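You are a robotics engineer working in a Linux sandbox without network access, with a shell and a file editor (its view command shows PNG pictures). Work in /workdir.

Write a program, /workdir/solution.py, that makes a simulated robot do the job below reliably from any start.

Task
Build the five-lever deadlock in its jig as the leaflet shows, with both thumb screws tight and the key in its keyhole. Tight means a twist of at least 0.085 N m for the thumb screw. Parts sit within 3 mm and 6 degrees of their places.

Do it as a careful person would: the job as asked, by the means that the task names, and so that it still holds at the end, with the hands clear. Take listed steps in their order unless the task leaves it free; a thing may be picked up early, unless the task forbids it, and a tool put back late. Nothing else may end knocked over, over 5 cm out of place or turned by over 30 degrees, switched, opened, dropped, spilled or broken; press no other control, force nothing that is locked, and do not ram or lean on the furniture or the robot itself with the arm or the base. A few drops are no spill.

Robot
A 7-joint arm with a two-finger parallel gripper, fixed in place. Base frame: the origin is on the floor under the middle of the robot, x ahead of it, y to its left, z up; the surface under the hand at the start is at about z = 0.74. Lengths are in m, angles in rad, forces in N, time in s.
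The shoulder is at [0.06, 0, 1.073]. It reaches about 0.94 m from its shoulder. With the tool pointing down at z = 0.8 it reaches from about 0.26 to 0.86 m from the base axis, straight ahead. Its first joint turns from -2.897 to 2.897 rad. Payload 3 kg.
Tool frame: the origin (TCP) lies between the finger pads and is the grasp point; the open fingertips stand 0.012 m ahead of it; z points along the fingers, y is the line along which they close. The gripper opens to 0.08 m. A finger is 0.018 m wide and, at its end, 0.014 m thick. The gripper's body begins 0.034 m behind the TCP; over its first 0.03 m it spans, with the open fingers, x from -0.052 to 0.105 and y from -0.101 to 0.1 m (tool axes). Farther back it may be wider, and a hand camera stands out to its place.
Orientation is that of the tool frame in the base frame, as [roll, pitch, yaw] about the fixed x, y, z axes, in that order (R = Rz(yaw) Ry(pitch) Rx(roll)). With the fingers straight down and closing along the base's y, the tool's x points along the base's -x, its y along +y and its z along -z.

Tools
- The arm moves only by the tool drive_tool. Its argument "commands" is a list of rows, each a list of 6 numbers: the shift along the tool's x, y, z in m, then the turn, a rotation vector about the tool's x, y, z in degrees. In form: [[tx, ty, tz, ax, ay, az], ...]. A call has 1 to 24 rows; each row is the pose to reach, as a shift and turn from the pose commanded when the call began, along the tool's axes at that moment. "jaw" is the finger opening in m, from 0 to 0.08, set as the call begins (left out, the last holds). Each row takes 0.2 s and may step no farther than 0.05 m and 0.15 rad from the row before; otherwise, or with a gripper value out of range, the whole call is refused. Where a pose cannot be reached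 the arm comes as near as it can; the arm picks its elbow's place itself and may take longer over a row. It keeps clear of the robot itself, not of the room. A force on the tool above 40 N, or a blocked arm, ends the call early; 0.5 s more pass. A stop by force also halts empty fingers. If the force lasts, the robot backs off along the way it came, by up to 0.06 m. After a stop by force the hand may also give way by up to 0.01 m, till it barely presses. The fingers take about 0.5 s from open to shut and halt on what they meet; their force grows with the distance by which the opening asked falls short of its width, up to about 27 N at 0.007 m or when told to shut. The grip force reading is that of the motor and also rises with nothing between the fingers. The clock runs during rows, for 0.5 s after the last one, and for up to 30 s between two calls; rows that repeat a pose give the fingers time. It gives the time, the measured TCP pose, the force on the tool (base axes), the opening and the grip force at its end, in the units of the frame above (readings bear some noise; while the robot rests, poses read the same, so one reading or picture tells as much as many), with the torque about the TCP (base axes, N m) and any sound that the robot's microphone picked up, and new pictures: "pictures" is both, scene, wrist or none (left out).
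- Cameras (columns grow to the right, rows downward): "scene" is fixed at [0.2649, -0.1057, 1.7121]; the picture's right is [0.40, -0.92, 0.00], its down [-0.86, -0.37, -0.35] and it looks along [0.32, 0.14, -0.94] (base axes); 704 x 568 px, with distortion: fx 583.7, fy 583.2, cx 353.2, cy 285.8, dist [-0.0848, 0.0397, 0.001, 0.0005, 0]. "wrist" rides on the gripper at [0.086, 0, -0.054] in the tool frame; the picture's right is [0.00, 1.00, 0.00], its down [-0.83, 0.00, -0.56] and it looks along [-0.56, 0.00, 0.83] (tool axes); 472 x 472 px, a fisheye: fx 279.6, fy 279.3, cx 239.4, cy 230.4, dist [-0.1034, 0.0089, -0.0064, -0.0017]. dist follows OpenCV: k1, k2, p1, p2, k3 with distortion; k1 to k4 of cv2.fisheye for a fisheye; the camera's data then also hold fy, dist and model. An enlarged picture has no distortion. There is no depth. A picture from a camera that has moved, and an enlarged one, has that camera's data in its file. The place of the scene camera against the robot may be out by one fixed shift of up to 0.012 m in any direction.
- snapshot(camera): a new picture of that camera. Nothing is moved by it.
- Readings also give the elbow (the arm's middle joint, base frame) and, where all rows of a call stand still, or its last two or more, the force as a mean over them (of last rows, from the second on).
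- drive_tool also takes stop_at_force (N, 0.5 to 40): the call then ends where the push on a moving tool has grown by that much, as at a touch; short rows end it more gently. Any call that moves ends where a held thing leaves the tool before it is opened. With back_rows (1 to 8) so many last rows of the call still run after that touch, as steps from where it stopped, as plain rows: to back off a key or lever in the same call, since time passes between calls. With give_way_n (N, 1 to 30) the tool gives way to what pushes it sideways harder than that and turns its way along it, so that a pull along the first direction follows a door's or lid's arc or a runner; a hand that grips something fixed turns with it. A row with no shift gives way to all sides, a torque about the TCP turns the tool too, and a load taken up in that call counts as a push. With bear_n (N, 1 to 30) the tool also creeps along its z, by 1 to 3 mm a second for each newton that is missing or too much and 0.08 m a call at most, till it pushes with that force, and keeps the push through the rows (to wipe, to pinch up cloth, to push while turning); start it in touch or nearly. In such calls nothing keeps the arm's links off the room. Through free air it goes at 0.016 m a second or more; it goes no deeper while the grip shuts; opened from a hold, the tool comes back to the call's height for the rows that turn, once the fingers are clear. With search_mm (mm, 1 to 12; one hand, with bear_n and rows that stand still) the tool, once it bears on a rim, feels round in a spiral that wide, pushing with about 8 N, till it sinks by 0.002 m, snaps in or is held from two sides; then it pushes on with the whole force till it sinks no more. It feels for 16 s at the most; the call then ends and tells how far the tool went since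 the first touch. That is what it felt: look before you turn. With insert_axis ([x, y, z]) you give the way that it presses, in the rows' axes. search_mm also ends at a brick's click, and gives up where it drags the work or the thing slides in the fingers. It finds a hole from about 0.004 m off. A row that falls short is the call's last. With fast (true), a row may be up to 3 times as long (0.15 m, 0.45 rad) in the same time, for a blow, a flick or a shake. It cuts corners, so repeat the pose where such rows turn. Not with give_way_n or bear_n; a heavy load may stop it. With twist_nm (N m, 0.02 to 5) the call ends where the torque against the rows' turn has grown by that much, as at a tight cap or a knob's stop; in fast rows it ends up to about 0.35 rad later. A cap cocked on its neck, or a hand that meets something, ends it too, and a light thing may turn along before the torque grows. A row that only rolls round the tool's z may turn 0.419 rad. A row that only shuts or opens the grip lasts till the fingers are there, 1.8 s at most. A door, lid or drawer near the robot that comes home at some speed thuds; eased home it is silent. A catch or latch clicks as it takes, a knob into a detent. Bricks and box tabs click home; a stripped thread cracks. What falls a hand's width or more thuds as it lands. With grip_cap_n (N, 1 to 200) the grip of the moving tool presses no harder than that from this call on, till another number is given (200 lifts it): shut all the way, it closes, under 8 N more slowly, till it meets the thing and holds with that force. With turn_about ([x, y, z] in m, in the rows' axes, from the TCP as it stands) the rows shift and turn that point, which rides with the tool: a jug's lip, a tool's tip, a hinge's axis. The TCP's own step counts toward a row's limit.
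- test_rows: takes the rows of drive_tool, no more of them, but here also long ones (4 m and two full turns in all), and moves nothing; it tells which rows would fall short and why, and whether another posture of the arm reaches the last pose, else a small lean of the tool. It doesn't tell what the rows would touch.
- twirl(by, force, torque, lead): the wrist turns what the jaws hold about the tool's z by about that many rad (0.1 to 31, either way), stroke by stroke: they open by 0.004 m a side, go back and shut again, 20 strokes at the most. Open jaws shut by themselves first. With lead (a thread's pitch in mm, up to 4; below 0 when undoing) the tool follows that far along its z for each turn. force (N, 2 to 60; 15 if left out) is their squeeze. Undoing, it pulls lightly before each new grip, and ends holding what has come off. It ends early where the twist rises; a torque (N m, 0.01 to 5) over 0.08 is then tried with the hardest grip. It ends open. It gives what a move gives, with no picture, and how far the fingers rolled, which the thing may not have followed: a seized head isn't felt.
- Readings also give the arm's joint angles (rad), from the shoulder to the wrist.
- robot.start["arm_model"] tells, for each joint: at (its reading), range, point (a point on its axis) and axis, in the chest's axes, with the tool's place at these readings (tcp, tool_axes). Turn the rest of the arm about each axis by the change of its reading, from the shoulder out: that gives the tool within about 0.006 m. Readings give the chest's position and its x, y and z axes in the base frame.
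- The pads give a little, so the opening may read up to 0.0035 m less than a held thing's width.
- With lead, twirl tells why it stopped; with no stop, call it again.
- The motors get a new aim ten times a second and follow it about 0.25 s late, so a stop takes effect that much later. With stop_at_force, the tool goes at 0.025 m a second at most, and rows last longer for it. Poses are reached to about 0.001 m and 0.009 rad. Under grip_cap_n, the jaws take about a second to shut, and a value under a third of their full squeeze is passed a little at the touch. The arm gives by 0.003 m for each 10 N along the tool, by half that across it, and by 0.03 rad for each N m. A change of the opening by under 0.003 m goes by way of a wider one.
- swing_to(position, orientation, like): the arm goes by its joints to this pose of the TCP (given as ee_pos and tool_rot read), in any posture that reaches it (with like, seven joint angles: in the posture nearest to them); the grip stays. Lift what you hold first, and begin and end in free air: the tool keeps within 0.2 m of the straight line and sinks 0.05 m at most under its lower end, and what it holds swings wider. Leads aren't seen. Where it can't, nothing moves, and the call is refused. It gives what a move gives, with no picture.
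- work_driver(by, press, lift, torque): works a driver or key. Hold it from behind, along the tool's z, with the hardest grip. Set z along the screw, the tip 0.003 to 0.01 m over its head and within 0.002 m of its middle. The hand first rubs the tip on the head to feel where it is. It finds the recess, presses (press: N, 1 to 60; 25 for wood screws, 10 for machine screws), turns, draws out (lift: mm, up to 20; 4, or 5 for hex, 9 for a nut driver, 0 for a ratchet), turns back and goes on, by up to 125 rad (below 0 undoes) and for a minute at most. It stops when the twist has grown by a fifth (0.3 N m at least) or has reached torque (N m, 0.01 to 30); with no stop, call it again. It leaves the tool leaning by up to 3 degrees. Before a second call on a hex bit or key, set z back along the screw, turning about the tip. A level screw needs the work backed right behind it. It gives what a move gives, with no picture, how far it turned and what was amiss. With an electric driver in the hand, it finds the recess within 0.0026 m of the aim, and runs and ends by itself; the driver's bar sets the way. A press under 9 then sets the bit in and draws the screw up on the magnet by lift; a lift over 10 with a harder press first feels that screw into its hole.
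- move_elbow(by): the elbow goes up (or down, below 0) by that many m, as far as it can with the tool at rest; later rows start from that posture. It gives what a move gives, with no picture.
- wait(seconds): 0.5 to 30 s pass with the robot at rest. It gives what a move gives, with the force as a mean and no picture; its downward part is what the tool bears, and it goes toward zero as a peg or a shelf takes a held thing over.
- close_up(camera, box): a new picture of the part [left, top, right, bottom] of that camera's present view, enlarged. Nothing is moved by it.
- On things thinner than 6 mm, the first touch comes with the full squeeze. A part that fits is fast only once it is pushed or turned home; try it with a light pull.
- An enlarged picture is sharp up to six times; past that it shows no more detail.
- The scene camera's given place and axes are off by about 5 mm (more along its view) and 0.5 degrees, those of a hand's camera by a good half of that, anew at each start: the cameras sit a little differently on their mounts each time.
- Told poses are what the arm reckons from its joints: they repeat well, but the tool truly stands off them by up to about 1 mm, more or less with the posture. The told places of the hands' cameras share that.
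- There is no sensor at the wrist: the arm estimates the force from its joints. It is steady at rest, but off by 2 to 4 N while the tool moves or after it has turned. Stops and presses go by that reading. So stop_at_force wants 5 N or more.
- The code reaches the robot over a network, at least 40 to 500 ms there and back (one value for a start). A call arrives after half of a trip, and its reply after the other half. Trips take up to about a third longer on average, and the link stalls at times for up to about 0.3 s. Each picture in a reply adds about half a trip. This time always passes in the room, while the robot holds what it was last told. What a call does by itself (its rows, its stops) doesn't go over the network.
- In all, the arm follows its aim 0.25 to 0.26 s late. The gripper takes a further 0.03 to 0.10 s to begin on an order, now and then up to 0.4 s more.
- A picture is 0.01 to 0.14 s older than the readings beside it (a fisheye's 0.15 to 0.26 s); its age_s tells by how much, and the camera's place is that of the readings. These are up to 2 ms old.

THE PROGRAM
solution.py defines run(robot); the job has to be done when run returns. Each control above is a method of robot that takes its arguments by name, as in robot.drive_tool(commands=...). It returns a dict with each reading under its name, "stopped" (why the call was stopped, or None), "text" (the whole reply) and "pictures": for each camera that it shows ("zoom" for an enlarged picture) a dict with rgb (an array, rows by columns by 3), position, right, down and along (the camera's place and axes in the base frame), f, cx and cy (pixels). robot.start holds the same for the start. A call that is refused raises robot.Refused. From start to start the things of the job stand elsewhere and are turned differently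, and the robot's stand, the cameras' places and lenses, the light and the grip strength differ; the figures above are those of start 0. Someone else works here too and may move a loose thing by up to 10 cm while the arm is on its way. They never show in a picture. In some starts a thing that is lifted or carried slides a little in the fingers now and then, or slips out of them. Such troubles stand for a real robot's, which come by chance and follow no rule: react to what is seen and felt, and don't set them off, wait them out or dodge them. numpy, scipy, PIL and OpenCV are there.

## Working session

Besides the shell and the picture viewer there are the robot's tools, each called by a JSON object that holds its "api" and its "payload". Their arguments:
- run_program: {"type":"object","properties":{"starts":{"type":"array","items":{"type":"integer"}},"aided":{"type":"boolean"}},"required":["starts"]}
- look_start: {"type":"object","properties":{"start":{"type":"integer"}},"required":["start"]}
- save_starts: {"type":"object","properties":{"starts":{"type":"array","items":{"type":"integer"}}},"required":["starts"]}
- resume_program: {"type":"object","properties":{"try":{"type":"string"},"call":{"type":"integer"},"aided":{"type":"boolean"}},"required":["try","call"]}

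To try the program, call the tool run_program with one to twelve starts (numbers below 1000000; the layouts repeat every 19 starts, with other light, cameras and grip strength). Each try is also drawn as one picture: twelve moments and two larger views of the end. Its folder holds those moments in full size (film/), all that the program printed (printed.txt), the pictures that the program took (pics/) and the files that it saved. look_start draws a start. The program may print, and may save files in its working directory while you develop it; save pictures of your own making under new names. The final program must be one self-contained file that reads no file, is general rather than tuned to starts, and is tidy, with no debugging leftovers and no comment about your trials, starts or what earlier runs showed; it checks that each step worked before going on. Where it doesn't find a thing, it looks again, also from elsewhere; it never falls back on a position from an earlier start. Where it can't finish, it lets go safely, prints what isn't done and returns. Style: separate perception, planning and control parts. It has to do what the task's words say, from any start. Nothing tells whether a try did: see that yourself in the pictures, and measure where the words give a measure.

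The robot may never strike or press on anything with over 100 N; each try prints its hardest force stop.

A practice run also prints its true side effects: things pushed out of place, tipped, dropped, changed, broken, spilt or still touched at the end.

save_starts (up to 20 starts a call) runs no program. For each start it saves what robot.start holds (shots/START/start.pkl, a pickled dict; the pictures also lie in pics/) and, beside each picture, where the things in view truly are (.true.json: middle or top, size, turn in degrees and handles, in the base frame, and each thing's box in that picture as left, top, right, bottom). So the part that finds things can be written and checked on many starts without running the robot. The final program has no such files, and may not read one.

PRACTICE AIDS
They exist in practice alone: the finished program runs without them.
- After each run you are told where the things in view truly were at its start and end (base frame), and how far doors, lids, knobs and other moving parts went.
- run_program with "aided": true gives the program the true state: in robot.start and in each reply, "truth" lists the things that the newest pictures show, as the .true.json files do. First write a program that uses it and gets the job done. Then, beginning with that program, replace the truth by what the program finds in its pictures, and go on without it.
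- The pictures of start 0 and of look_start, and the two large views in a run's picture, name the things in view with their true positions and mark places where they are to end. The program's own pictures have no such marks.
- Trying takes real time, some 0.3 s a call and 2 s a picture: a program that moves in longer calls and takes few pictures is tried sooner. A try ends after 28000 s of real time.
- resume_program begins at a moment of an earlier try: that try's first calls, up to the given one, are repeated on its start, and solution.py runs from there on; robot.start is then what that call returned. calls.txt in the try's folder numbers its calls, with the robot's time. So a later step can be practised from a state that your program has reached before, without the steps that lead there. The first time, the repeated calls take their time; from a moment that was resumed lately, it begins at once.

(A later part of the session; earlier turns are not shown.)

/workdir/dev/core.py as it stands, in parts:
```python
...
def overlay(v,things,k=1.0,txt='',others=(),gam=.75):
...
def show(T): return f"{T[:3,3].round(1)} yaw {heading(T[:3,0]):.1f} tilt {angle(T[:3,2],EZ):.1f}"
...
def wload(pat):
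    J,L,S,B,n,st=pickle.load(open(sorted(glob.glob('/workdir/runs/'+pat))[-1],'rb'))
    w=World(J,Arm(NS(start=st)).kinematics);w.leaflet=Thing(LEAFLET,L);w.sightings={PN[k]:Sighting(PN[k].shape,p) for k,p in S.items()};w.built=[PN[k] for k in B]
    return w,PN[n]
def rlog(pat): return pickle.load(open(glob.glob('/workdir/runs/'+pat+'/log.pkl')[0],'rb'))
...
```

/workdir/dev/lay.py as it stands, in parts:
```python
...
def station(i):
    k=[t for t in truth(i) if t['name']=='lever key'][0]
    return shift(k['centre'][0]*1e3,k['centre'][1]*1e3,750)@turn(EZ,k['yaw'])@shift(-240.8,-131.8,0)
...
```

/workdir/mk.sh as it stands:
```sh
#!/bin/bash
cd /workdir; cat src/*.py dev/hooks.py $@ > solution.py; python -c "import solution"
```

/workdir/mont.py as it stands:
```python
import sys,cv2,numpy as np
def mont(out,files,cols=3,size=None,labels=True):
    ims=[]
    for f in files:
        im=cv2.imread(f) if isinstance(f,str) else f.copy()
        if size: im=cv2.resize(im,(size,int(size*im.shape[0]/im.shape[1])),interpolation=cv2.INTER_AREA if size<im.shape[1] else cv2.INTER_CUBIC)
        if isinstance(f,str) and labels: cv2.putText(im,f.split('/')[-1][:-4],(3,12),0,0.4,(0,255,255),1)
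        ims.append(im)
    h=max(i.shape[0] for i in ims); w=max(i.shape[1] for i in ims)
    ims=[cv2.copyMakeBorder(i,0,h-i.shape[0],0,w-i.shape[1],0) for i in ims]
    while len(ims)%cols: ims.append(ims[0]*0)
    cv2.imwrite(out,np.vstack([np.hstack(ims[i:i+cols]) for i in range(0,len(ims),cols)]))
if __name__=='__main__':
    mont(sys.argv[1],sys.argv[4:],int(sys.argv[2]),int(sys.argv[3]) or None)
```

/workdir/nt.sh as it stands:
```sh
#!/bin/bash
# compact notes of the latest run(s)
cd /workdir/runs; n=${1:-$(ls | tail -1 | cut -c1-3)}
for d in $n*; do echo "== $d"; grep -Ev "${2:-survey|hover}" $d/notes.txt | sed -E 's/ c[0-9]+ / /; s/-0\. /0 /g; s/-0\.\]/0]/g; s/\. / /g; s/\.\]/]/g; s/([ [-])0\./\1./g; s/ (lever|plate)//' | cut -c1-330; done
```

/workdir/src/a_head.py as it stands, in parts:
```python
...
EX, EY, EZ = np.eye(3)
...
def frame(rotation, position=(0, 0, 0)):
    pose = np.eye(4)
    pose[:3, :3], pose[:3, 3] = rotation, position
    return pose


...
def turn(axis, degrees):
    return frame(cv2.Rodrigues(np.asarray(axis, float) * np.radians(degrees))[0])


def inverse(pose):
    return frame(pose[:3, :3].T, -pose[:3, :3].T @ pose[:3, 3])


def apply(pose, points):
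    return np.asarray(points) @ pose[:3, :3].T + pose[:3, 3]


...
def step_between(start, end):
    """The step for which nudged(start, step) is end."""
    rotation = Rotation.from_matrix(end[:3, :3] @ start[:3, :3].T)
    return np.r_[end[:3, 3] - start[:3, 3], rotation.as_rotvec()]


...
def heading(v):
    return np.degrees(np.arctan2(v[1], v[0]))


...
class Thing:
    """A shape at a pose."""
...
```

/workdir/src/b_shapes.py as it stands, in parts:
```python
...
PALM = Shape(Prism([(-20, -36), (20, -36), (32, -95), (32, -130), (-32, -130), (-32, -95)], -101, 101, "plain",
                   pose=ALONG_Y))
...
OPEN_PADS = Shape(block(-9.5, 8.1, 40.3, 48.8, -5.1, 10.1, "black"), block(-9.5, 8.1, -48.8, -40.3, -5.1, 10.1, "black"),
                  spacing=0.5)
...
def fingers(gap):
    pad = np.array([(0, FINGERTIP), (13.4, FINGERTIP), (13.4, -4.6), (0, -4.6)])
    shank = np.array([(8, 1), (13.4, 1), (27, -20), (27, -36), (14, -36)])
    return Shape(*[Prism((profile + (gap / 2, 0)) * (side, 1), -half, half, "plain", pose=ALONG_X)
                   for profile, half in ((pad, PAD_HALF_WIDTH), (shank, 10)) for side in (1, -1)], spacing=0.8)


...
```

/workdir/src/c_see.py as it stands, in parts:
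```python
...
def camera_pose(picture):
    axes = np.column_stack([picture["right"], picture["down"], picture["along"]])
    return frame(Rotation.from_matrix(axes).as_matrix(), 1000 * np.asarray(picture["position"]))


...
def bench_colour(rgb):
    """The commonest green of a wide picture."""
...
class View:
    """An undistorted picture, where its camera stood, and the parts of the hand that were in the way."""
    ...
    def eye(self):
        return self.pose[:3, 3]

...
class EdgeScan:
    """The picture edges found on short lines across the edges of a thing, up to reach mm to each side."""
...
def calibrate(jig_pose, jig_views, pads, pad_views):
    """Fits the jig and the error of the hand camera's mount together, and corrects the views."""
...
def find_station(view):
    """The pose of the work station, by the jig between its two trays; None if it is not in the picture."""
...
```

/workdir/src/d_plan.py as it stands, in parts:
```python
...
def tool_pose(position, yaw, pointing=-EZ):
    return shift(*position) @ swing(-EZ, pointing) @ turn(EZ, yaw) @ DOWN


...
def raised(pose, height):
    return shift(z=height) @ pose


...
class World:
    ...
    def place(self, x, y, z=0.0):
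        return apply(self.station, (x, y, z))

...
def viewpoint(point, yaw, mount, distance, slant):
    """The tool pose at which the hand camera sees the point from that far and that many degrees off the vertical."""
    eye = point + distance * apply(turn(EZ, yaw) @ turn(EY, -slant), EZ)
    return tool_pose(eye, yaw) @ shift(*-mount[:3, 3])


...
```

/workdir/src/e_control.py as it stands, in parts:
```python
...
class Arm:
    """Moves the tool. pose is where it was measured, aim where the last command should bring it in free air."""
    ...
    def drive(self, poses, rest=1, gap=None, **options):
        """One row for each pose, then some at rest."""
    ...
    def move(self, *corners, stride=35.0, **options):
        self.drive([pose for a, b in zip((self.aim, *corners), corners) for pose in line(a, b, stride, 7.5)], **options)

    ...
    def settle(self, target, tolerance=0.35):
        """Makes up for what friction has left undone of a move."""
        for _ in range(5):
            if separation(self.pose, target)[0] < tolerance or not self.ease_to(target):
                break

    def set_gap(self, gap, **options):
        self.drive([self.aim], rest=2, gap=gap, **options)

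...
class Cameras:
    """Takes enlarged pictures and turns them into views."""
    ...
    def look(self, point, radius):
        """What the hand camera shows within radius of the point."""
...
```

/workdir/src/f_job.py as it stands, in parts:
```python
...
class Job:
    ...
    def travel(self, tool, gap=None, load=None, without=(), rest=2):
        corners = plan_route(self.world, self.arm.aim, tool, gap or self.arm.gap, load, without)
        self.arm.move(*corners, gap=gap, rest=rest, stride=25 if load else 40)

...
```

View /workdir/runs/014_start22/film.png

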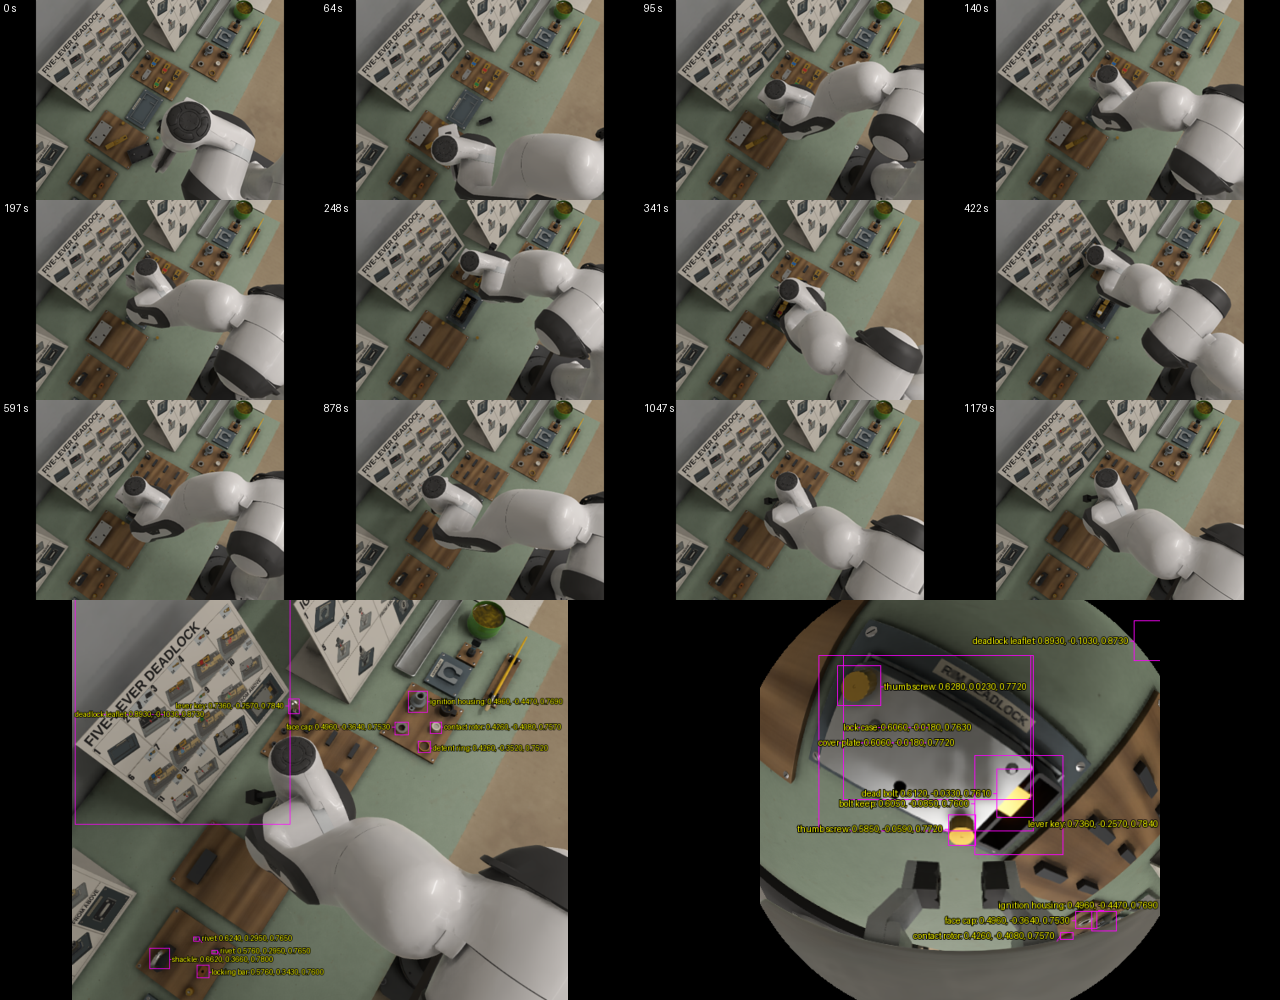

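```bash
cd /workdir && ./nt.sh 014 "zzz" | sed -n '72,84p;150,178p' | cut -c1-200; cd dev; cat > q.py <<'E'
from core import *
st,L=rlog('014*')
for k,(n,kw,r) in enumerate(L):
    if n=='twirl':
        print(k,kw,r['time']-L[k-1][2].get('time',0),{a:r[a] for a in r if a not in('text','pictures','chest axes','chest position','elbow')})
print(L[k-2][2]['text'])
E
python q.py | cut -c1-700; cat ../runs/014*/printed.txt | tail -3; ls ../runs/014*/ | grep -v '^n[0-9]' | grep -v '^w'
```

```text
71 around white e0.72 f0.92 [105.4 -44.7 -5.1] y20.2 t22.1
72 inspect white e0.85 f0.94 [105.4 -45.2 -4.2] y20.2 t22.3
73 PLAN white to [-26 6 8] p0 cost12 o9 f15.0 t19/4 y-71/-90
74 hover white e0.87 f0.95 d[.7 .4 -.2][.1 -.1 .1]
75 gripped err[0 .2 -.3][0 -.1 0] F[-1 1.5 -1.3] gap 23.4
76 in hand white e0.79 f0.35 d[-.8 2 .4][.1 -.3 1.9]
77 in hand white e0.72 f0.52 d[-.1 .1 .1][.1 -.1 .2]
78 base e0.56 f0.90 d[.2 -.1 .2][0 -.1 0]
79 above err[0 -.3 19][.1 .3 .1] F[.1 2.8 -1.2] gap 23.4
80 down 15.0 False err[.2 .1 14.5][0 -.2 -.1] F[2.5 3.7 -.8] gap 23.4
81 in hand white e0.71 f0.64 d[.1 0 -.1][.1 .1 0]
82 STOPPED drive_tool stopped in row 1: the force on the tool passed its limit at 40 N (the readings are from after the stop); the commanded pose is now the measured one F[1.3, 1.7, -3.0]
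83 MISHAP stopped in row 1: the force on the tool passed its limit at 40 N (the readings are from after the stop); the commanded pose is now the measured one
149 inspect thumb screw 1 e0.72 f0.97 [-67.6 -121.4 -10] y-1.2 t0.7
150 PLAN thumb screw 1 to [-41 22 12] p0 cost1 o14 f0.0 t1/0 y19/18
151 hover thumb screw 1 e0.77 f0.99 d[.2 0 0][.2 .1 -.5]
152 gripped err[-.3 -.6 0][0 .2 -.1] F[-.8 -.8 .5] gap 12.6
153 in hand thumb screw 1 e0.84 f0.97 d[.8 2.2 -1.3][-.7 .2 0]
154 in hand thumb screw 1 e0.84 f0.99 d[-.1 0 .1][-.1 .1 0]
155 base e0.69 f0.95 d[.6 .1 .4][0 0 0]
156 above err[-.1 .3 12.9][0 -.3 0] F[.5 .1 -.5] gap 12.6
157 down .0 True err[-.3 -.4 5.2][-.2 .2 .1] F[-3.3 -1.3 5.9] gap 12.6
158 in hand thumb screw 1 e0.82 f0.97 d[.6 0 -.3][.1 .7 0]
159 twirl so far: 1, the hardest at 40 N fingers rolled: 18.326 strokes: 7 err[.4 -.8 3.6][.7 1.2 -150.9] F[.3 .6 .4] gap 22.0
160 twirl so far: 1, the hardest at 40 N fingers rolled: 18.85 strokes: 7 err[1 -.3 2.6][.3 .5 -151.8] F[-2 1.9 -.6] gap 21.7
161 twirl so far: 1, the hardest at 40 N fingers rolled: 4.224 strokes: 4 stopped: the twist at the wrist rose to the torque asked for err[.6 -.3 2.7][-.7 .7 -37.3] F[.5 1.1 -.9] gap 21.7
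162 inspect thumb screw 1 e0.69 f0.93 [-40.7 22.2 12] y87.8 t0.9
163 seat thumb screw 1 e0.69 f0.93 d[.3 .2 0][.1 1 87.8]
164 inspect thumb screw 2 e0.76 f0.97 [-95.2 40.1 -2.6] y0.5 t1.3
165 PLAN thumb screw 2 to [41 -21 12] p0 cost1 o14 f0.0 t1/0 y18/18
166 hover thumb screw 2 e0.78 f1.00 d[0 -.2 -.3][.6 -.1 -.3]
167 gripped err[-.4 0 -.3][0 0 0] F[-.5 -.8 .2] gap 12.9
168 in hand thumb screw 2 e0.77 f1.00 d[.6 2.5 -1.1][-1.3 -1.8 0]
169 in hand thumb screw 2 e0.85 f0.99 d[-.1 .1 .1][-.6 .8 0]
170 base e0.69 f0.85 d[2.2 -1.1 0][-.1 0 .7]
171 above err[.2 .2 12.1][0 .1 .2] F[.7 .4 .4] gap 12.9
172 down .0 True err[-.9 .7 5][.3 .2 -.3] F[-3 2.8 5.9] gap 12.9
173 in hand thumb screw 2 e0.76 f0.98 d[.6 0 -.2][.2 1.1 0]
174 twirl so far: 1, the hardest at 40 N fingers rolled: 18.5 strokes: 7 err[-.5 -.4 3][4.8 -1.3 -160.2] F[-1.5 .9 -.6] gap 22.0
175 twirl so far: 1, the hardest at 40 N fingers rolled: 18.85 strokes: 7 err[-.2 0 .8][3.7 -1.6 -161.6] F[-2.9 1.1 .1] gap 22.0
176 twirl so far: 1, the hardest at 40 N fingers rolled: 15.708 strokes: 6 err[-2.2 .5 3.7][3.6 -1.2 -162.6] F[.1 1.3 -.5] gap 21.7
177 twirl so far: 1, the hardest at 40 N fingers rolled: 15.708 strokes: 6 err[-.9 .4 4.9][3.5 -1.1 -163.2] F[-1.5 1.2 -.3] gap 21.7
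441 {'by': 31, 'force': 20, 'torque': 0.13, 'lead': 0.8} 764.2 {'stopped': None, 'time': 764.2, 'ee_pos': [0.6276, 0.0226, 0.7907], 'tool_rot': [3.136, -0.002, 0.817], 'contact_force': [0.6, -0.3, 0.4], 'mean force': [0.59, -0.05, 0.23], 'wrist_torque': [0.25, 0.29, -0.33], 'finger_gap': 0.022, 'grip_force': 0.1, 'joint angles': [0.524, 0.6, -0.452, 2.115, 0.508, 0.527, 2.019], 'stops so far': '1, the hardest at 40 N', 'fingers rolled': 18.326, 'strokes': 7}
442 {'by': 31, 'force': 20, 'torque': 0.13, 'lead': 0.8} 67.79999999999995 {'stopped': None, 'time': 832.0, 'ee_pos': [0.6281, 0.022, 0.7897], 'tool_rot': [-3.138, 0.003, 0.801], 'contact_force': [1.9, 2.0, -0.6], 'mean force': [1.77, 2.14, -0.68], 'wrist_torque': [-0.05, 0.29, -0.2], 'finger_gap': 0.0217, 'grip_force': 0.1, 'joint angles': [0.515, 0.604, -0.447, 2.105, 0.499, 0.541, 2.04], 'stops so far': '1, the hardest at 40 N', 'fingers rolled': 18.85, 'strokes': 7}
443 {'by': 31, 'force': 20, 'torque': 0.13, 'lead': 0.8} 35.799999999999955 {'stopped': 'the twist at the wrist rose to the torque asked for', 'time': 867.8, 'ee_pos': [0.6281, 0.0224, 0.7898], 'tool_rot': [3.14, -0.005, 2.799], 'contact_force': [1.1, -0.5, -0.9], 'mean force': [0.86, -0.44, -0.89], 'wrist_torque': [0.08, 0.13, -0.02], 'finger_gap': 0.0217, 'grip_force': 0.1, 'joint angles': [0.11, 0.541, -0.065, 2.128, 0.08, 0.478, 0.325], 'stops so far': '1, the hardest at 40 N', 'fingers rolled': 4.224, 'strokes': 4}
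480 {'by': 31, 'force': 20, 'torque': 0.13, 'lead': 0.8} 979.5 {'stopped': None, 'time': 979.5, 'ee_pos': [0.5843, -0.0592, 0.7904], 'tool_rot': [3.128, 0.023, 0.642], 'contact_force': [0.9, 1.5, -0.6], 'mean force': [1.15, 1.69, -0.33], 'wrist_torque': [-0.07, 0.31, -0.35], 'finger_gap': 0.022, 'grip_force': 0.0, 'joint angles': [0.475, 0.546, -0.525, 2.25, 0.541, 0.478, 2.023], 'stops so far': '1, the hardest at 40 N', 'fingers rolled': 18.5, 'strokes': 7}
481 {'by': 31, 'force': 20, 'torque': 0.13, 'lead': 0.8} 67.5 {'stopped': None, 'time': 1047.0, 'ee_pos': [0.5847, -0.0595, 0.7882], 'tool_rot': [-3.142, 0.019, 0.618], 'contact_force': [1.1, 2.9, 0.1], 'mean force': [0.8, 2.95, 0.01], 'wrist_torque': [-0.21, 0.38, -0.35], 'finger_gap': 0.022, 'grip_force': 0.1, 'joint angles': [0.463, 0.552, -0.517, 2.241, 0.555, 0.489, 2.03], 'stops so far': '1, the hardest at 40 N', 'fingers rolled': 18.85, 'strokes': 7}
482 {'by': 31, 'force': 20, 'torque': 0.13, 'lead': 0.8} 63.700000000000045 {'stopped': None, 'time': 1110.7, 'ee_pos': [0.5852, -0.0575, 0.7911], 'tool_rot': [3.14, 0.014, 0.601], 'contact_force': [1.3, -0.1, -0.5], 'mean force': [1.59, 0.14, -0.6], 'wrist_torque': [0.1, 0.32, -0.26], 'finger_gap': 0.0217, 'grip_force': 0.0, 'joint angles': [0.461, 0.541, -0.513, 2.248, 0.55, 0.485, 2.053], 'stops so far': '1, the hardest at 40 N', 'fingers rolled': 15.708, 'strokes': 6}
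483 {'by': 31, 'force': 20, 'torque': 0.13, 'lead': 0.8} 65.59999999999991 {'stopped': None, 'time': 1176.3, 'ee_pos': [0.5851, -0.0588, 0.7923], 'tool_rot': [-3.142, 0.012, 0.59], 'contact_force': [1.2, 1.5, -0.3], 'mean force': [1.12, 1.44, -0.36], 'wrist_torque': [-0.03, 0.32, -0.3], 'finger_gap': 0.0217, 'grip_force': 0.0, 'joint angles': [0.454, 0.536, -0.51, 2.246, 0.543, 0.489, 2.065], 'stops so far': '1, the hardest at 40 N', 'fingers rolled': 15.708, 'strokes': 6}
time: 1176.3
ee_pos: [0.5851, -0.0588, 0.7923]
tool_rot: [-3.142, 0.012, 0.59]
contact_force: [1.2, 1.5, -0.3]
mean force: [1.12, 1.44, -0.36]
wrist_torque: [-0.03, 0.32, -0.3]
finger_gap: 0.0217
grip_force: 0.0
joint angles: [0.454, 0.536, -0.51, 2.246, 0.543, 0.489, 2.065]
elbow: [0.278, 0.0619, 1.3079]
chest position: [-0.0001, -0.0001, 1.0728]
chest axes: [[1.0, 0.0, 0.0], [0.0, 1.0, 0.0], [0.0, 0.0, 1.0]]
stops so far: 1, the hardest at 40 N
fingers rolled: 15.708
strokes: 6
<run_path>.Trouble: there is no free way for the hand

sim 1179 s, cpu 59 s, 486 calls
calls.txt
film
film.png
log.pkl
notes.txt
pics
printed.txt
solution.py
```

```bash
cd /workdir && for r in 014 013; do ./nt.sh $r "zzz" | grep -A1 -B1 gripped | grep -v "^--" | cut -c1-90 | paste - - - | sed -E 's/[0-9]+ (hover|in hand|gripped)//g; s/ f[01]\.[0-9]+//g' | cut -c1-220; done
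```

```text
 lock case e0.61 d[.3 .1 -.2][.1 -.1 0]	 err[-.1 -.4 -.1][0 .2 -.1] F[.8 -1.4 1.3] gap 59.8	 lock case e0.53 d[1.2 1.8 -.2][-.1 .3 0]
 bolt keep e0.77 d[.3 0 -.2][.1 0 0]	 err[-.3 -.1 .3][0 -.2 0] F[-.3 2 -.1] gap 59.5	 bolt keep e0.67 d[-.2 1.6 -.5][.1 .5 -.1]
 dead bolt e0.68 d[.6 .2 0][-.2 .4 .1]	 err[.2 .1 0][0 .1 0] F[1.5 -1.5 .6] gap 19.2	 dead bolt e0.63 d[1.5 1.5 -.4][-.3 .5 .1]
 red e0.85 d[.4 .3 0][.1 0 -.1]	 err[.2 -.3 -.6][-.3 -.2 .3] F[-.4 -.8 .6] gap 22.7	 red e0.84 d[1.3 1.6 .3][-.2 -.1 .4]
 white e0.89 d[.8 0 .1][-.2 -.1 0]	 err[-.2 0 .3][-.1 .1 -.1] F[1.3 .5 -.6] gap 23.1	 white e0.84 d[1.4 1.2 .1][-.4 -.2 0]
 white e0.87 d[.7 .4 -.2][.1 -.1 .1]	 err[0 .2 -.3][0 -.1 0] F[-1 1.5 -1.3] gap 23.4	 white e0.79 d[-.8 2 .4][.1 -.3 1.9]
 blue e0.83 d[.2 -.1 -.1][0 0 0]	 err[.1 .2 -.5][.1 0 .4] F[-.5 -.5 -.9] gap 22.7	 blue e0.82 d[1.1 1 .5][-.3 0 .8]
 black e0.82 d[.6 .1 0][-.2 .1 0]	 err[0 -.2 -.2][0 .1 -.2] F[1.3 -1.4 .9] gap 23.1	 black e0.80 d[1.7 1.5 .2][-.4 .1 .1]
 green e0.88 d[.7 0 -.4][-.2 -.1 0]	 err[-.1 .2 -.6][0 -.1 -.1] F[-.9 1.2 .9] gap 23.1	 green e0.87 d[1.7 1.3 -.2][-.1 -.1 .2]
 spacer e0.82 d[.7 .1 0][-.3 .1 .1]	 err[.5 .1 .1][0 -.1 0] F[2.2 -1.6 1.4] gap 22.7	 spacer e0.65 d[1.8 1.3 -.3][-.1 .1 .1]
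 cover e0.76 d[.7 .2 -.3][-.1 0 0]	 err[-.1 0 -.2][.1 0 0] F[.6 -1.7 1.4] gap 59.2	 cover e0.72 d[1.4 1.2 -.2][0 0 0]
 thumb screw 1 e0.77 d[.2 0 0][.2 .1 -.5]	 err[-.3 -.6 0][0 .2 -.1] F[-.8 -.8 .5] gap 12.6	 thumb screw 1 e0.84 d[.8 2.2 -1.3][-.7 .2 0]
 thumb screw 2 e0.78 d[0 -.2 -.3][.6 -.1 -.3]	 err[-.4 0 -.3][0 0 0] F[-.5 -.8 .2] gap 12.9	 thumb screw 2 e0.77 d[.6 2.5 -1.1][-1.3 -1.8 0]
 lock case e0.62 d[.2 -.2 0][-.1 0 0]	 err[.2 -.1 -.2][.2 -.2 -.4] F[.2 -.6 1.4] gap 59.8	 lock case e0.55 d[.2 -.3 -.6][-.1 .3 -.1]
 bolt keep e0.76 d[0 -.2 -.2][0 -.1 .1]	 err[.6 .4 -.2][0 .3 0] F[1.3 2.1 .3] gap 59.4	 bolt keep e0.68 d[.4 0 -.2][0 -.3 0]
 dead bolt e0.65 d[.1 0 0][0 .1 -.1]	 err[-.1 0 0][.1 0 -.3] F[1.1 -1.9 .8] gap 19.5	 dead bolt e0.65 d[.6 -.4 -.4][0 -.2 -.1]
 dead bolt e0.71 d[.1 -.1 -.1][0 .4 -.1]	 err[-.3 .2 .7][-.1 0 .1] F[.2 .1 3.1] gap 19.1	 dead bolt e0.67 d[.4 -.1 .7][0 -.1 -.1]
 red e0.86 d[.6 -.2 .3][-.1 .1 0]	 err[.1 -.5 -.4][.2 .1 -.1] F[0 -1.6 1.7] gap 22.9	 red e0.05 d[-1.4 .7 -.2][0 -1.5 .1]
```

```bash
cd /workdir && cat mont.py; python -c "
import cv2,glob
from mont import mont
d='runs/014_start22/'
ims=[cv2.resize(cv2.imread(d+f'n{k:03d}_0.jpg'),(520,520)) for k in (151,153,158,76,81,173)]
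import numpy as np
cv2.imwrite('pics/a.png',np.vstack([np.hstack(ims[:3]),np.hstack(ims[3:])]))"
```

```text
import sys,cv2,numpy as np
def mont(out,files,cols=3,size=None,labels=True):
    ims=[]
    for f in files:
        im=cv2.imread(f) if isinstance(f,str) else f.copy()
        if size: im=cv2.resize(im,(size,int(size*im.shape[0]/im.shape[1])),interpolation=cv2.INTER_AREA if size<im.shape[1] else cv2.INTER_CUBIC)
        if isinstance(f,str) and labels: cv2.putText(im,f.split('/')[-1][:-4],(3,12),0,0.4,(0,255,255),1)
        ims.append(im)
    h=max(i.shape[0] for i in ims); w=max(i.shape[1] for i in ims)
    ims=[cv2.copyMakeBorder(i,0,h-i.shape[0],0,w-i.shape[1],0) for i in ims]
    while len(ims)%cols: ims.append(ims[0]*0)
    cv2.imwrite(out,np.vstack([np.hstack(ims[i:i+cols]) for i in range(0,len(ims),cols)]))
if __name__=='__main__':
    mont(sys.argv[1],sys.argv[4:],int(sys.argv[2]),int(sys.argv[3]) or None)
```

View /workdir/pics/a.png

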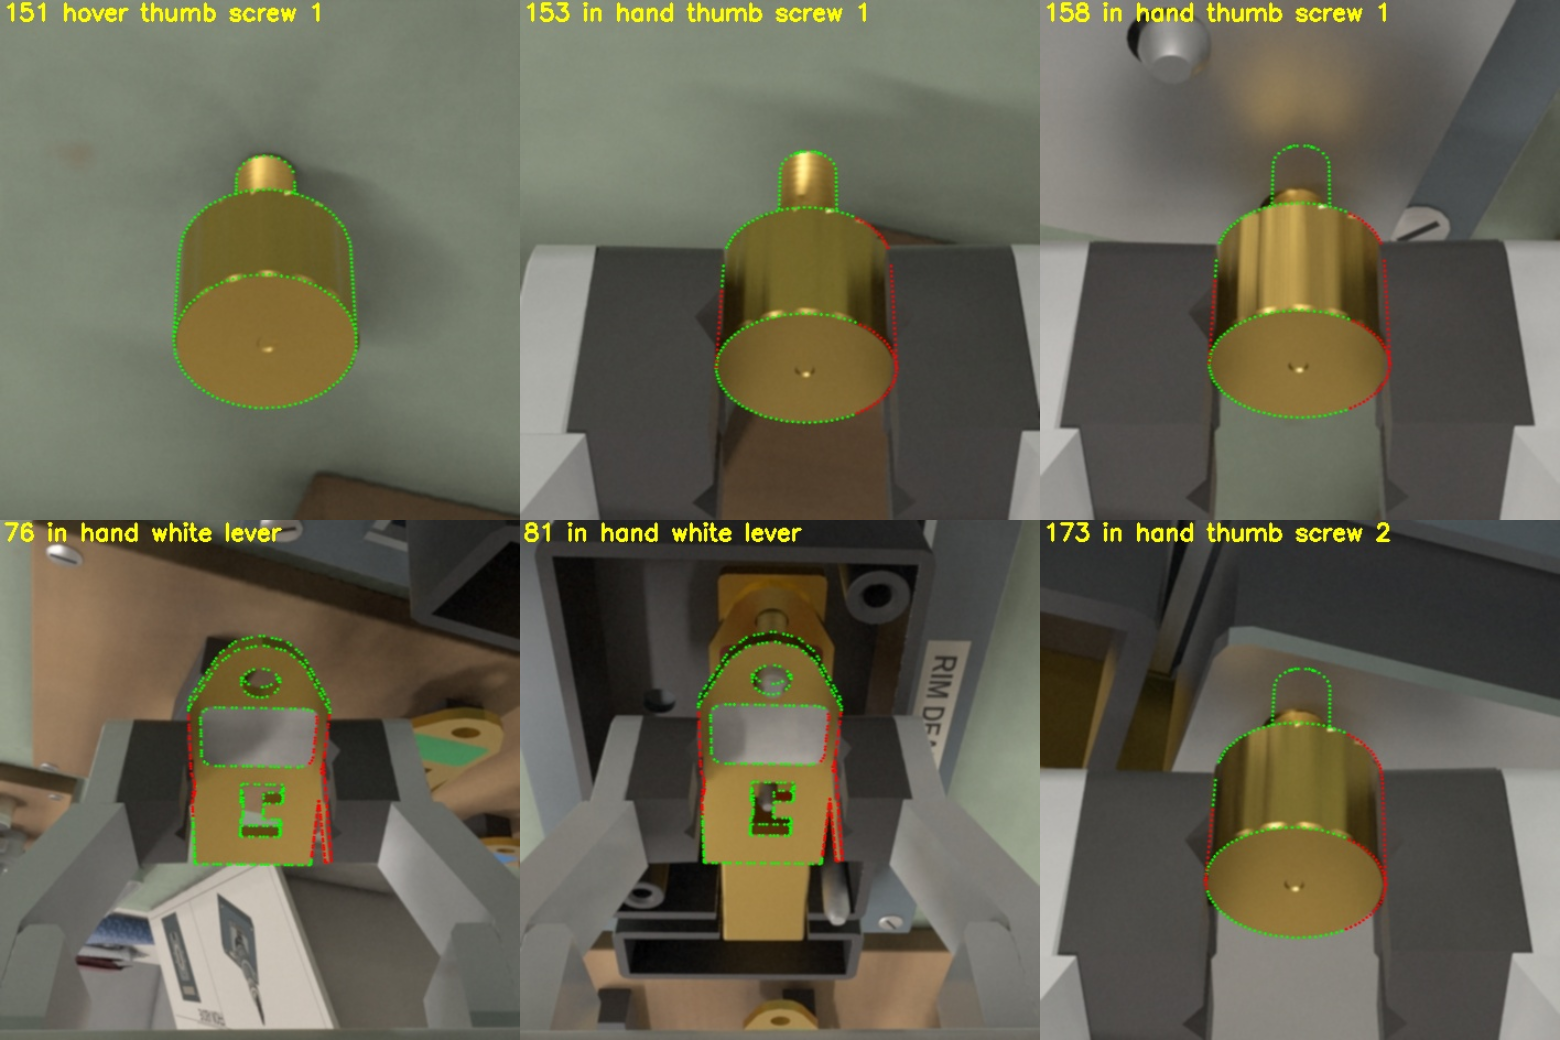

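```bash
cd /workdir/dev; cat > q.py <<'E'
from core import *
ims=[]
for run in ('014','013'):
    st,L=rlog(run+'*');w,_=wload(run+'*/w*.pkl')
    pics=[r['pictures']['zoom'] for n,kw,r in L if n=='close_up' and kw['camera']=='wrist']
    arm=Arm(NS(start=st));cam=Cameras(NS(start=st),arm);bc=bench_colour(pics[0]['rgb'])
    def V(p,gap=80):
        T=camera_pose(p)@inverse(cam.mount);return View(p,np.eye(4),bc,(Thing(fingers(gap),T),Thing(PALM,T)))
    jv=[V(p) for p in pics[2:6]];pv=[V(pics[6])];pads=Thing(OPEN_PADS,pv[0].hand[0].pose)
    print(len(EdgeScan([(pads,pv[0])],(),3,250)))
    for hand in (pv[0].hand,()):
        pv[0].hand=hand
        for v in jv+pv: v.pose=v.told_pose
        jig,dX=calibrate(w.station,jv,pads,pv);s=step_between(np.eye(4),dX);print(run,s[:3],np.degrees(s[3:]),jig.edges,show(jig.pose))
        ims.append(overlay(pv[0],[pads],1.0))
print(ims[0].shape)
mont('../pics/a.png',[i[i.shape[0]//3:i.shape[0]*2//3] for i in ims],2,750)
E
python q.py
```

```text
0
014 [ 0.7  -1.13 -2.67] [0.05 0.25 0.16] 0.7724384847052758 [606.5 -16.4 749.4] yaw -90.0 tilt 0.1
014 [ 0.41 -1.14 -2.74] [0.03 0.31 0.18] 0.6602395412742211 [606.5 -16.4 749.4] yaw -90.0 tilt 0.1Traceback (most recent call last):
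  File "/workdir/dev/q.py", line 4, in <module>
    st,L=rlog(run+'*');w,_=wload(run+'*/w*.pkl')
                           ~~~~~^^^^^^^^^^^^^^^^
  File "/workdir/dev/core.py", line 33, in wload
    J,L,S,B,n,st=pickle.load(open(sorted(glob.glob('/workdir/runs/'+pat))[-1],'rb'))
                                  ~~~~~~~~~~~~~~~~~~~~~~~~~~~~~~~~~~~~~~~^^^^
IndexError: list index out of range
```

View /workdir/pics/a.png

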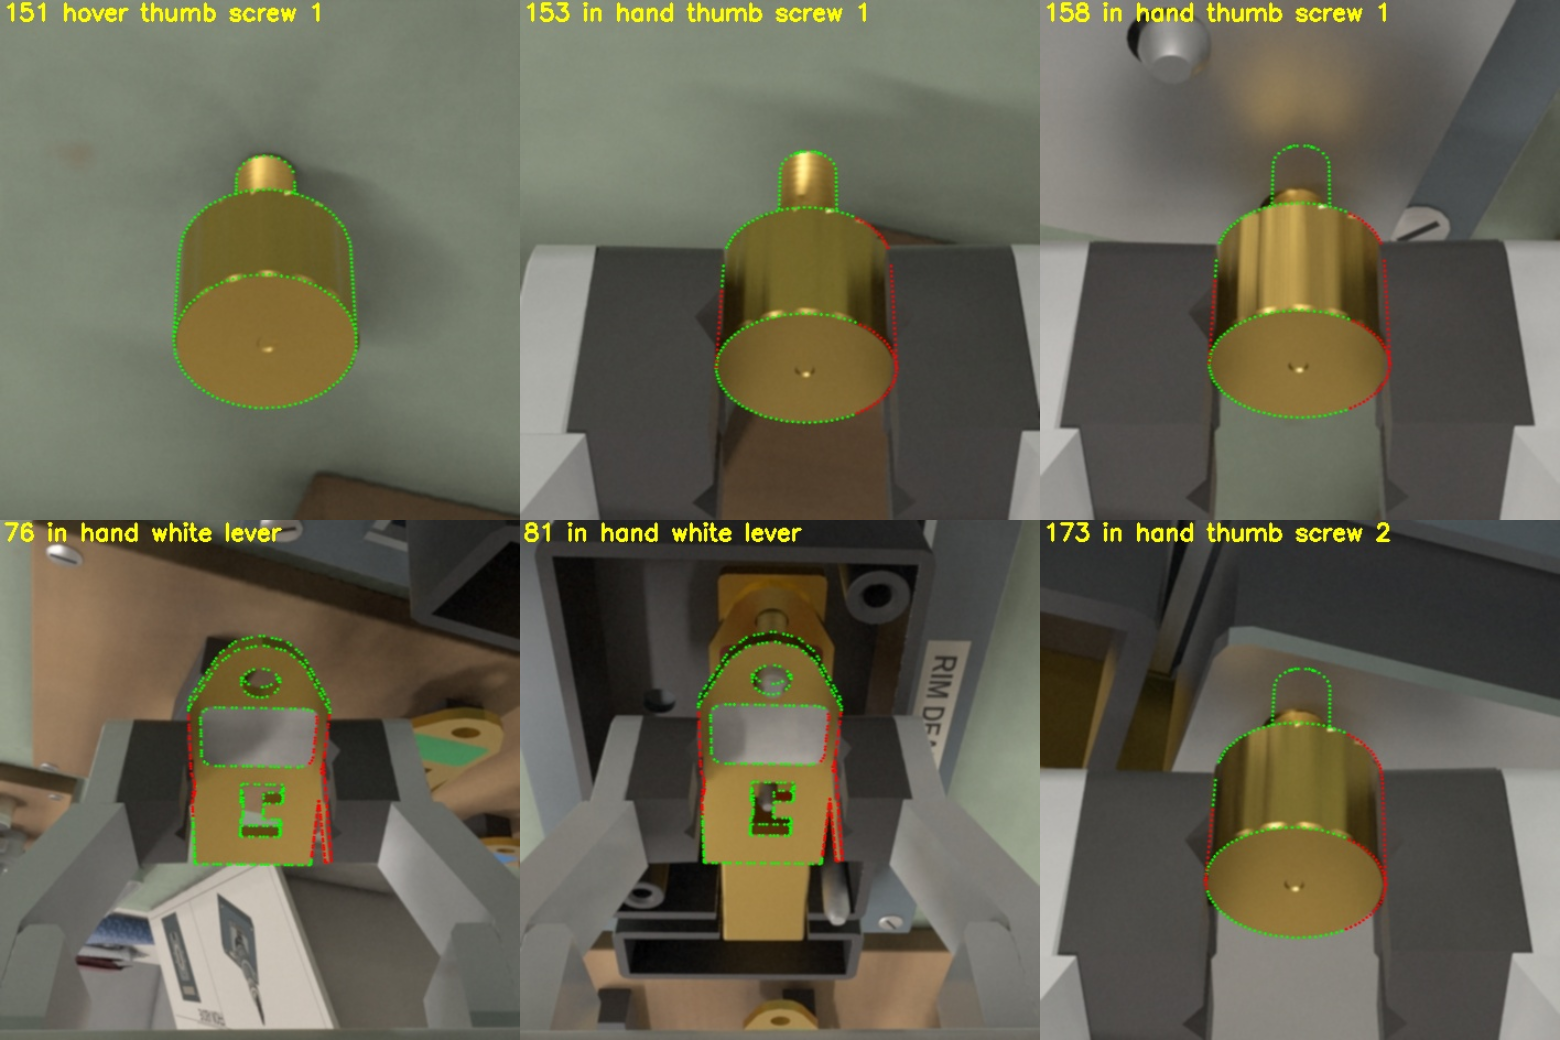

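```bash
cd /workdir/dev; sed -i "s/wload(run+'\*\/w\*.pkl')/wload('014*\/w*.pkl')/" q.py; python q.py; cat cal0.py | head -50
```

```text
0
014 [ 0.7  -1.13 -2.67] [0.05 0.25 0.16] 0.7724384847052758 [606.5 -16.4 749.4] yaw -90.0 tilt 0.1
014 [ 0.41 -1.14 -2.74] [0.03 0.31 0.18] 0.6602395412742211 [606.5 -16.4 749.4] yaw -90.0 tilt 0.1
0
013 [ 2.37  0.05 -1.21] [-0.06  0.04 -0.04] 0.759636310030913 [605.  -18.4 749. ] yaw -90.1 tilt 0.1
013 [ 2.73  1.19 -1.72] [ 0.11 -0.03 -0.09] 0.6699179057010833 [605.1 -18.4 749.7] yaw -90.1 tilt 0.0
(472, 472, 3)
import pickle,cv2,numpy as np
from scipy.optimize import least_squares
from base0 import *
D=pickle.load(open('/workdir/runs/003_start0/log.pkl','rb'));L=D['log']
np.set_printoptions(precision=3,suppress=True,linewidth=160)
Xs=np.array([np.linalg.inv(e['T'])@cam_of(e['pic']) for e in L])
print(Xs.mean(0),Xs.std(0)*1e3)
def quad(e):
    im=e['pic']['rgb'].astype(np.float32); g=im.min(2)
    C=cam_of(e['pic']);p=e['pic']
    q=(np.array([0.644,0.058,0.747])-C[:3,3])@C[:3,:3]; u=q[:2]/q[2]*p['f']+[p['cx'],p['cy']]
    m=((im[...,0]>105)&(im[...,0]>=im[...,2]-2)&(im[...,0]>=im[...,1]-2)).astype(np.uint8)
    cs,_=cv2.findContours(m,cv2.RETR_EXTERNAL,cv2.CHAIN_APPROX_NONE)
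    c=min([c for c in cs if cv2.contourArea(c)>400],key=lambda c:np.linalg.norm(c[:,0].mean(0)-u))
    c=cv2.approxPolyN(cv2.convexHull(c),4).reshape(4,2).astype(float)
    lines=[]
    for a,b in zip(c,np.roll(c,-1,0)):
        t=(b-a)/np.linalg.norm(b-a);n=np.array([-t[1],t[0]]);s=np.arange(-2,2.01,.25)
        P=a+np.linspace(.2,.8,20)[:,None]*(b-a)
        G=P[:,None]+s[None,:,None]*n
        v=cv2.remap(im[...,0],G[...,0].astype('f4'),G[...,1].astype('f4'),cv2.INTER_CUBIC)
        d=np.gradient(v,axis=1); d=np.clip(d*np.sign(d.sum()),0,None)**3
        P=P+((d*s).sum(1)/d.sum(1))[:,None]*n
        vx,vy,x,y=cv2.fitLine(P.astype('f4'),cv2.DIST_HUBER,0,.01,.01).ravel()
        lines.append(np.cross([x,y,1.],[x+vx*100.,y+vy*100.,1]))
    c=np.array([np.cross(lines[i-1],lines[i]) for i in range(4)]);c=c[:,:2]/c[:,2:]
    r=np.c_[(c-[p['cx'],p['cy']])/p['f'],np.ones(4)]@C[:3,:3].T
    W=C[:3,3]+r*((0.747-C[2,3])/r[:,2])[:,None]
    o=np.argsort(np.arctan2(*(W-W.mean(0))[:,:2].T))
    return c[o],W[o]
E=[e for i,e in enumerate(L) if e['name']=='jig' and i!=6]
Q=[quad(e) for e in E]
def res(x):
    dX=pose(Rot.from_rotvec(x[:3]).as_matrix(),x[3:6]);W=x[6:].reshape(4,3);out=[]
    for e,(c,_) in zip(E,Q):
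        p=e['pic'];C=cam_of(p)@dX;q=(W-C[:3,3])@C[:3,:3]
        out.append(((q[:,:2]/q[:,2:]*p['f']+[p['cx'],p['cy']]-c)*q[:,2:]/p['f']*1e3).ravel())
    return np.concatenate(out)
s=least_squares(res,np.r_[np.zeros(6),Q[0][1].ravel()],x_scale=1e-3)
print(s.x[:6]*1e3,'\n',s.x[6:].reshape(4,3)*1e3,'\n',s.fun.reshape(-1,8))
np.save('/workdir/dev/dX0.npy',pose(Rot.from_rotvec(s.x[:3]).as_matrix(),s.x[3:6]))
for e in L[5:20]: print(e['box'],e['pic']['f'],e['pic']['cx'],e['pic']['cy'])
```

View /workdir/pics/a.png

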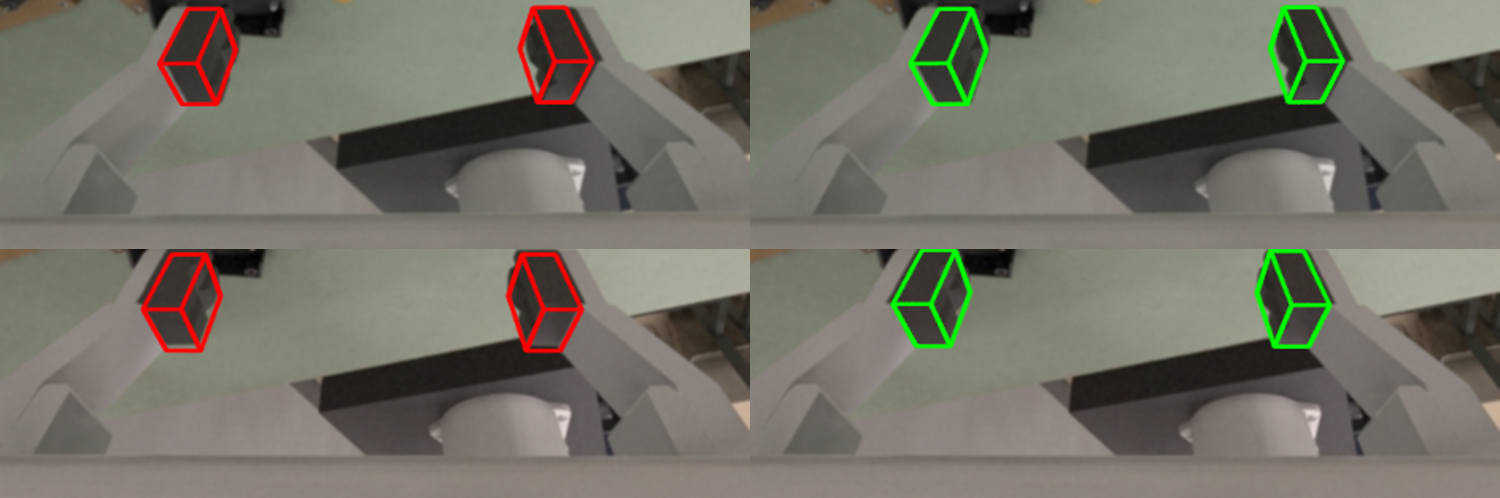

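```bash
cd /workdir; cat > dev/x2.py <<'E'

def _build(self):
    self.find_station(); self.calibrate()
    w, c, arm = self.world, self.cameras, self.arm
    out = dict(J=w.station, mount=c.mount, bc=c.bench_colour, jig=[], pads=[], touch=[])
    pic = lambda: _LOG[-1][2]['pictures']['zoom']
    for d, sl, yaws in ((160, 25, (160, 90, 0, -90)), (330, 15, (-90, 0, 90, 160)), (230, 22, (160, 90, 0, -90))):
        for yaw in yaws:
            self.travel(viewpoint(w.place(15, 0), heading(w.place(0, 0)) + yaw, c.mount, d, sl))
            c.look(w.place(15, 0), 100); out['jig'].append((d, pic()))
    self.travel(tool_pose(w.place(0, -170, 60), w.facing))
    for gap in (80, 40, 0):
        arm.set_gap(gap); arm.set_gap(gap)
        for s in ((-1, 1) if gap else (0,)):
            c.look(apply(arm.pose, (0, s * (gap / 2 + 5), 3)), 18); out['pads'].append((arm.gap, s, pic()))
    def touch(name, tool):
        arm.move(raised(tool, 14), rest=0); arm.move(raised(tool, 4)); arm.settle(raised(tool, 4)); arm.aim = frame(arm.aim[:3,:3], arm.aim[:3,3]); rec = []
        for dz in np.arange(3, -8, -1.):
            arm.drive([raised(tool, dz)], rest=2); rec.append((arm.pose, arm.force))
            if arm.held_up and arm.force[2] > 5: break
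        out['touch'].append((name, rec)); arm.move(raised(tool, 14), rest=0)
    T = lambda x, y, yaw=0: tool_pose(w.place(x, y, 12), w.facing + yaw)
    arm.move(raised(T(0, 0), 45))
    touch('flat', T(0, 0)); touch('flat90', T(0, 0, 90))
    if abs(w.station[0,3]-606)<6 and abs(w.station[1,3]+17)<6:
        for t in (25, -25): touch(f'tilt{t}', raised(T(0, 0, 90), 2) @ turn(EY, t))
        arm.move(raised(T(0, 0, 90), 20))
        for y in (5, 8, 10, 12, 14): touch(f'y{y}', T(30, -51.8 - y, 90))
        for y in (6, 8, 10): touch(f'x{y}', T(30, -51.8 - y, 0))
    pickle.dump(out, open('x2.pkl', 'wb'))
Job.build = _build
E
./mk.sh dev/x2.py
```

```text
(no output)
```

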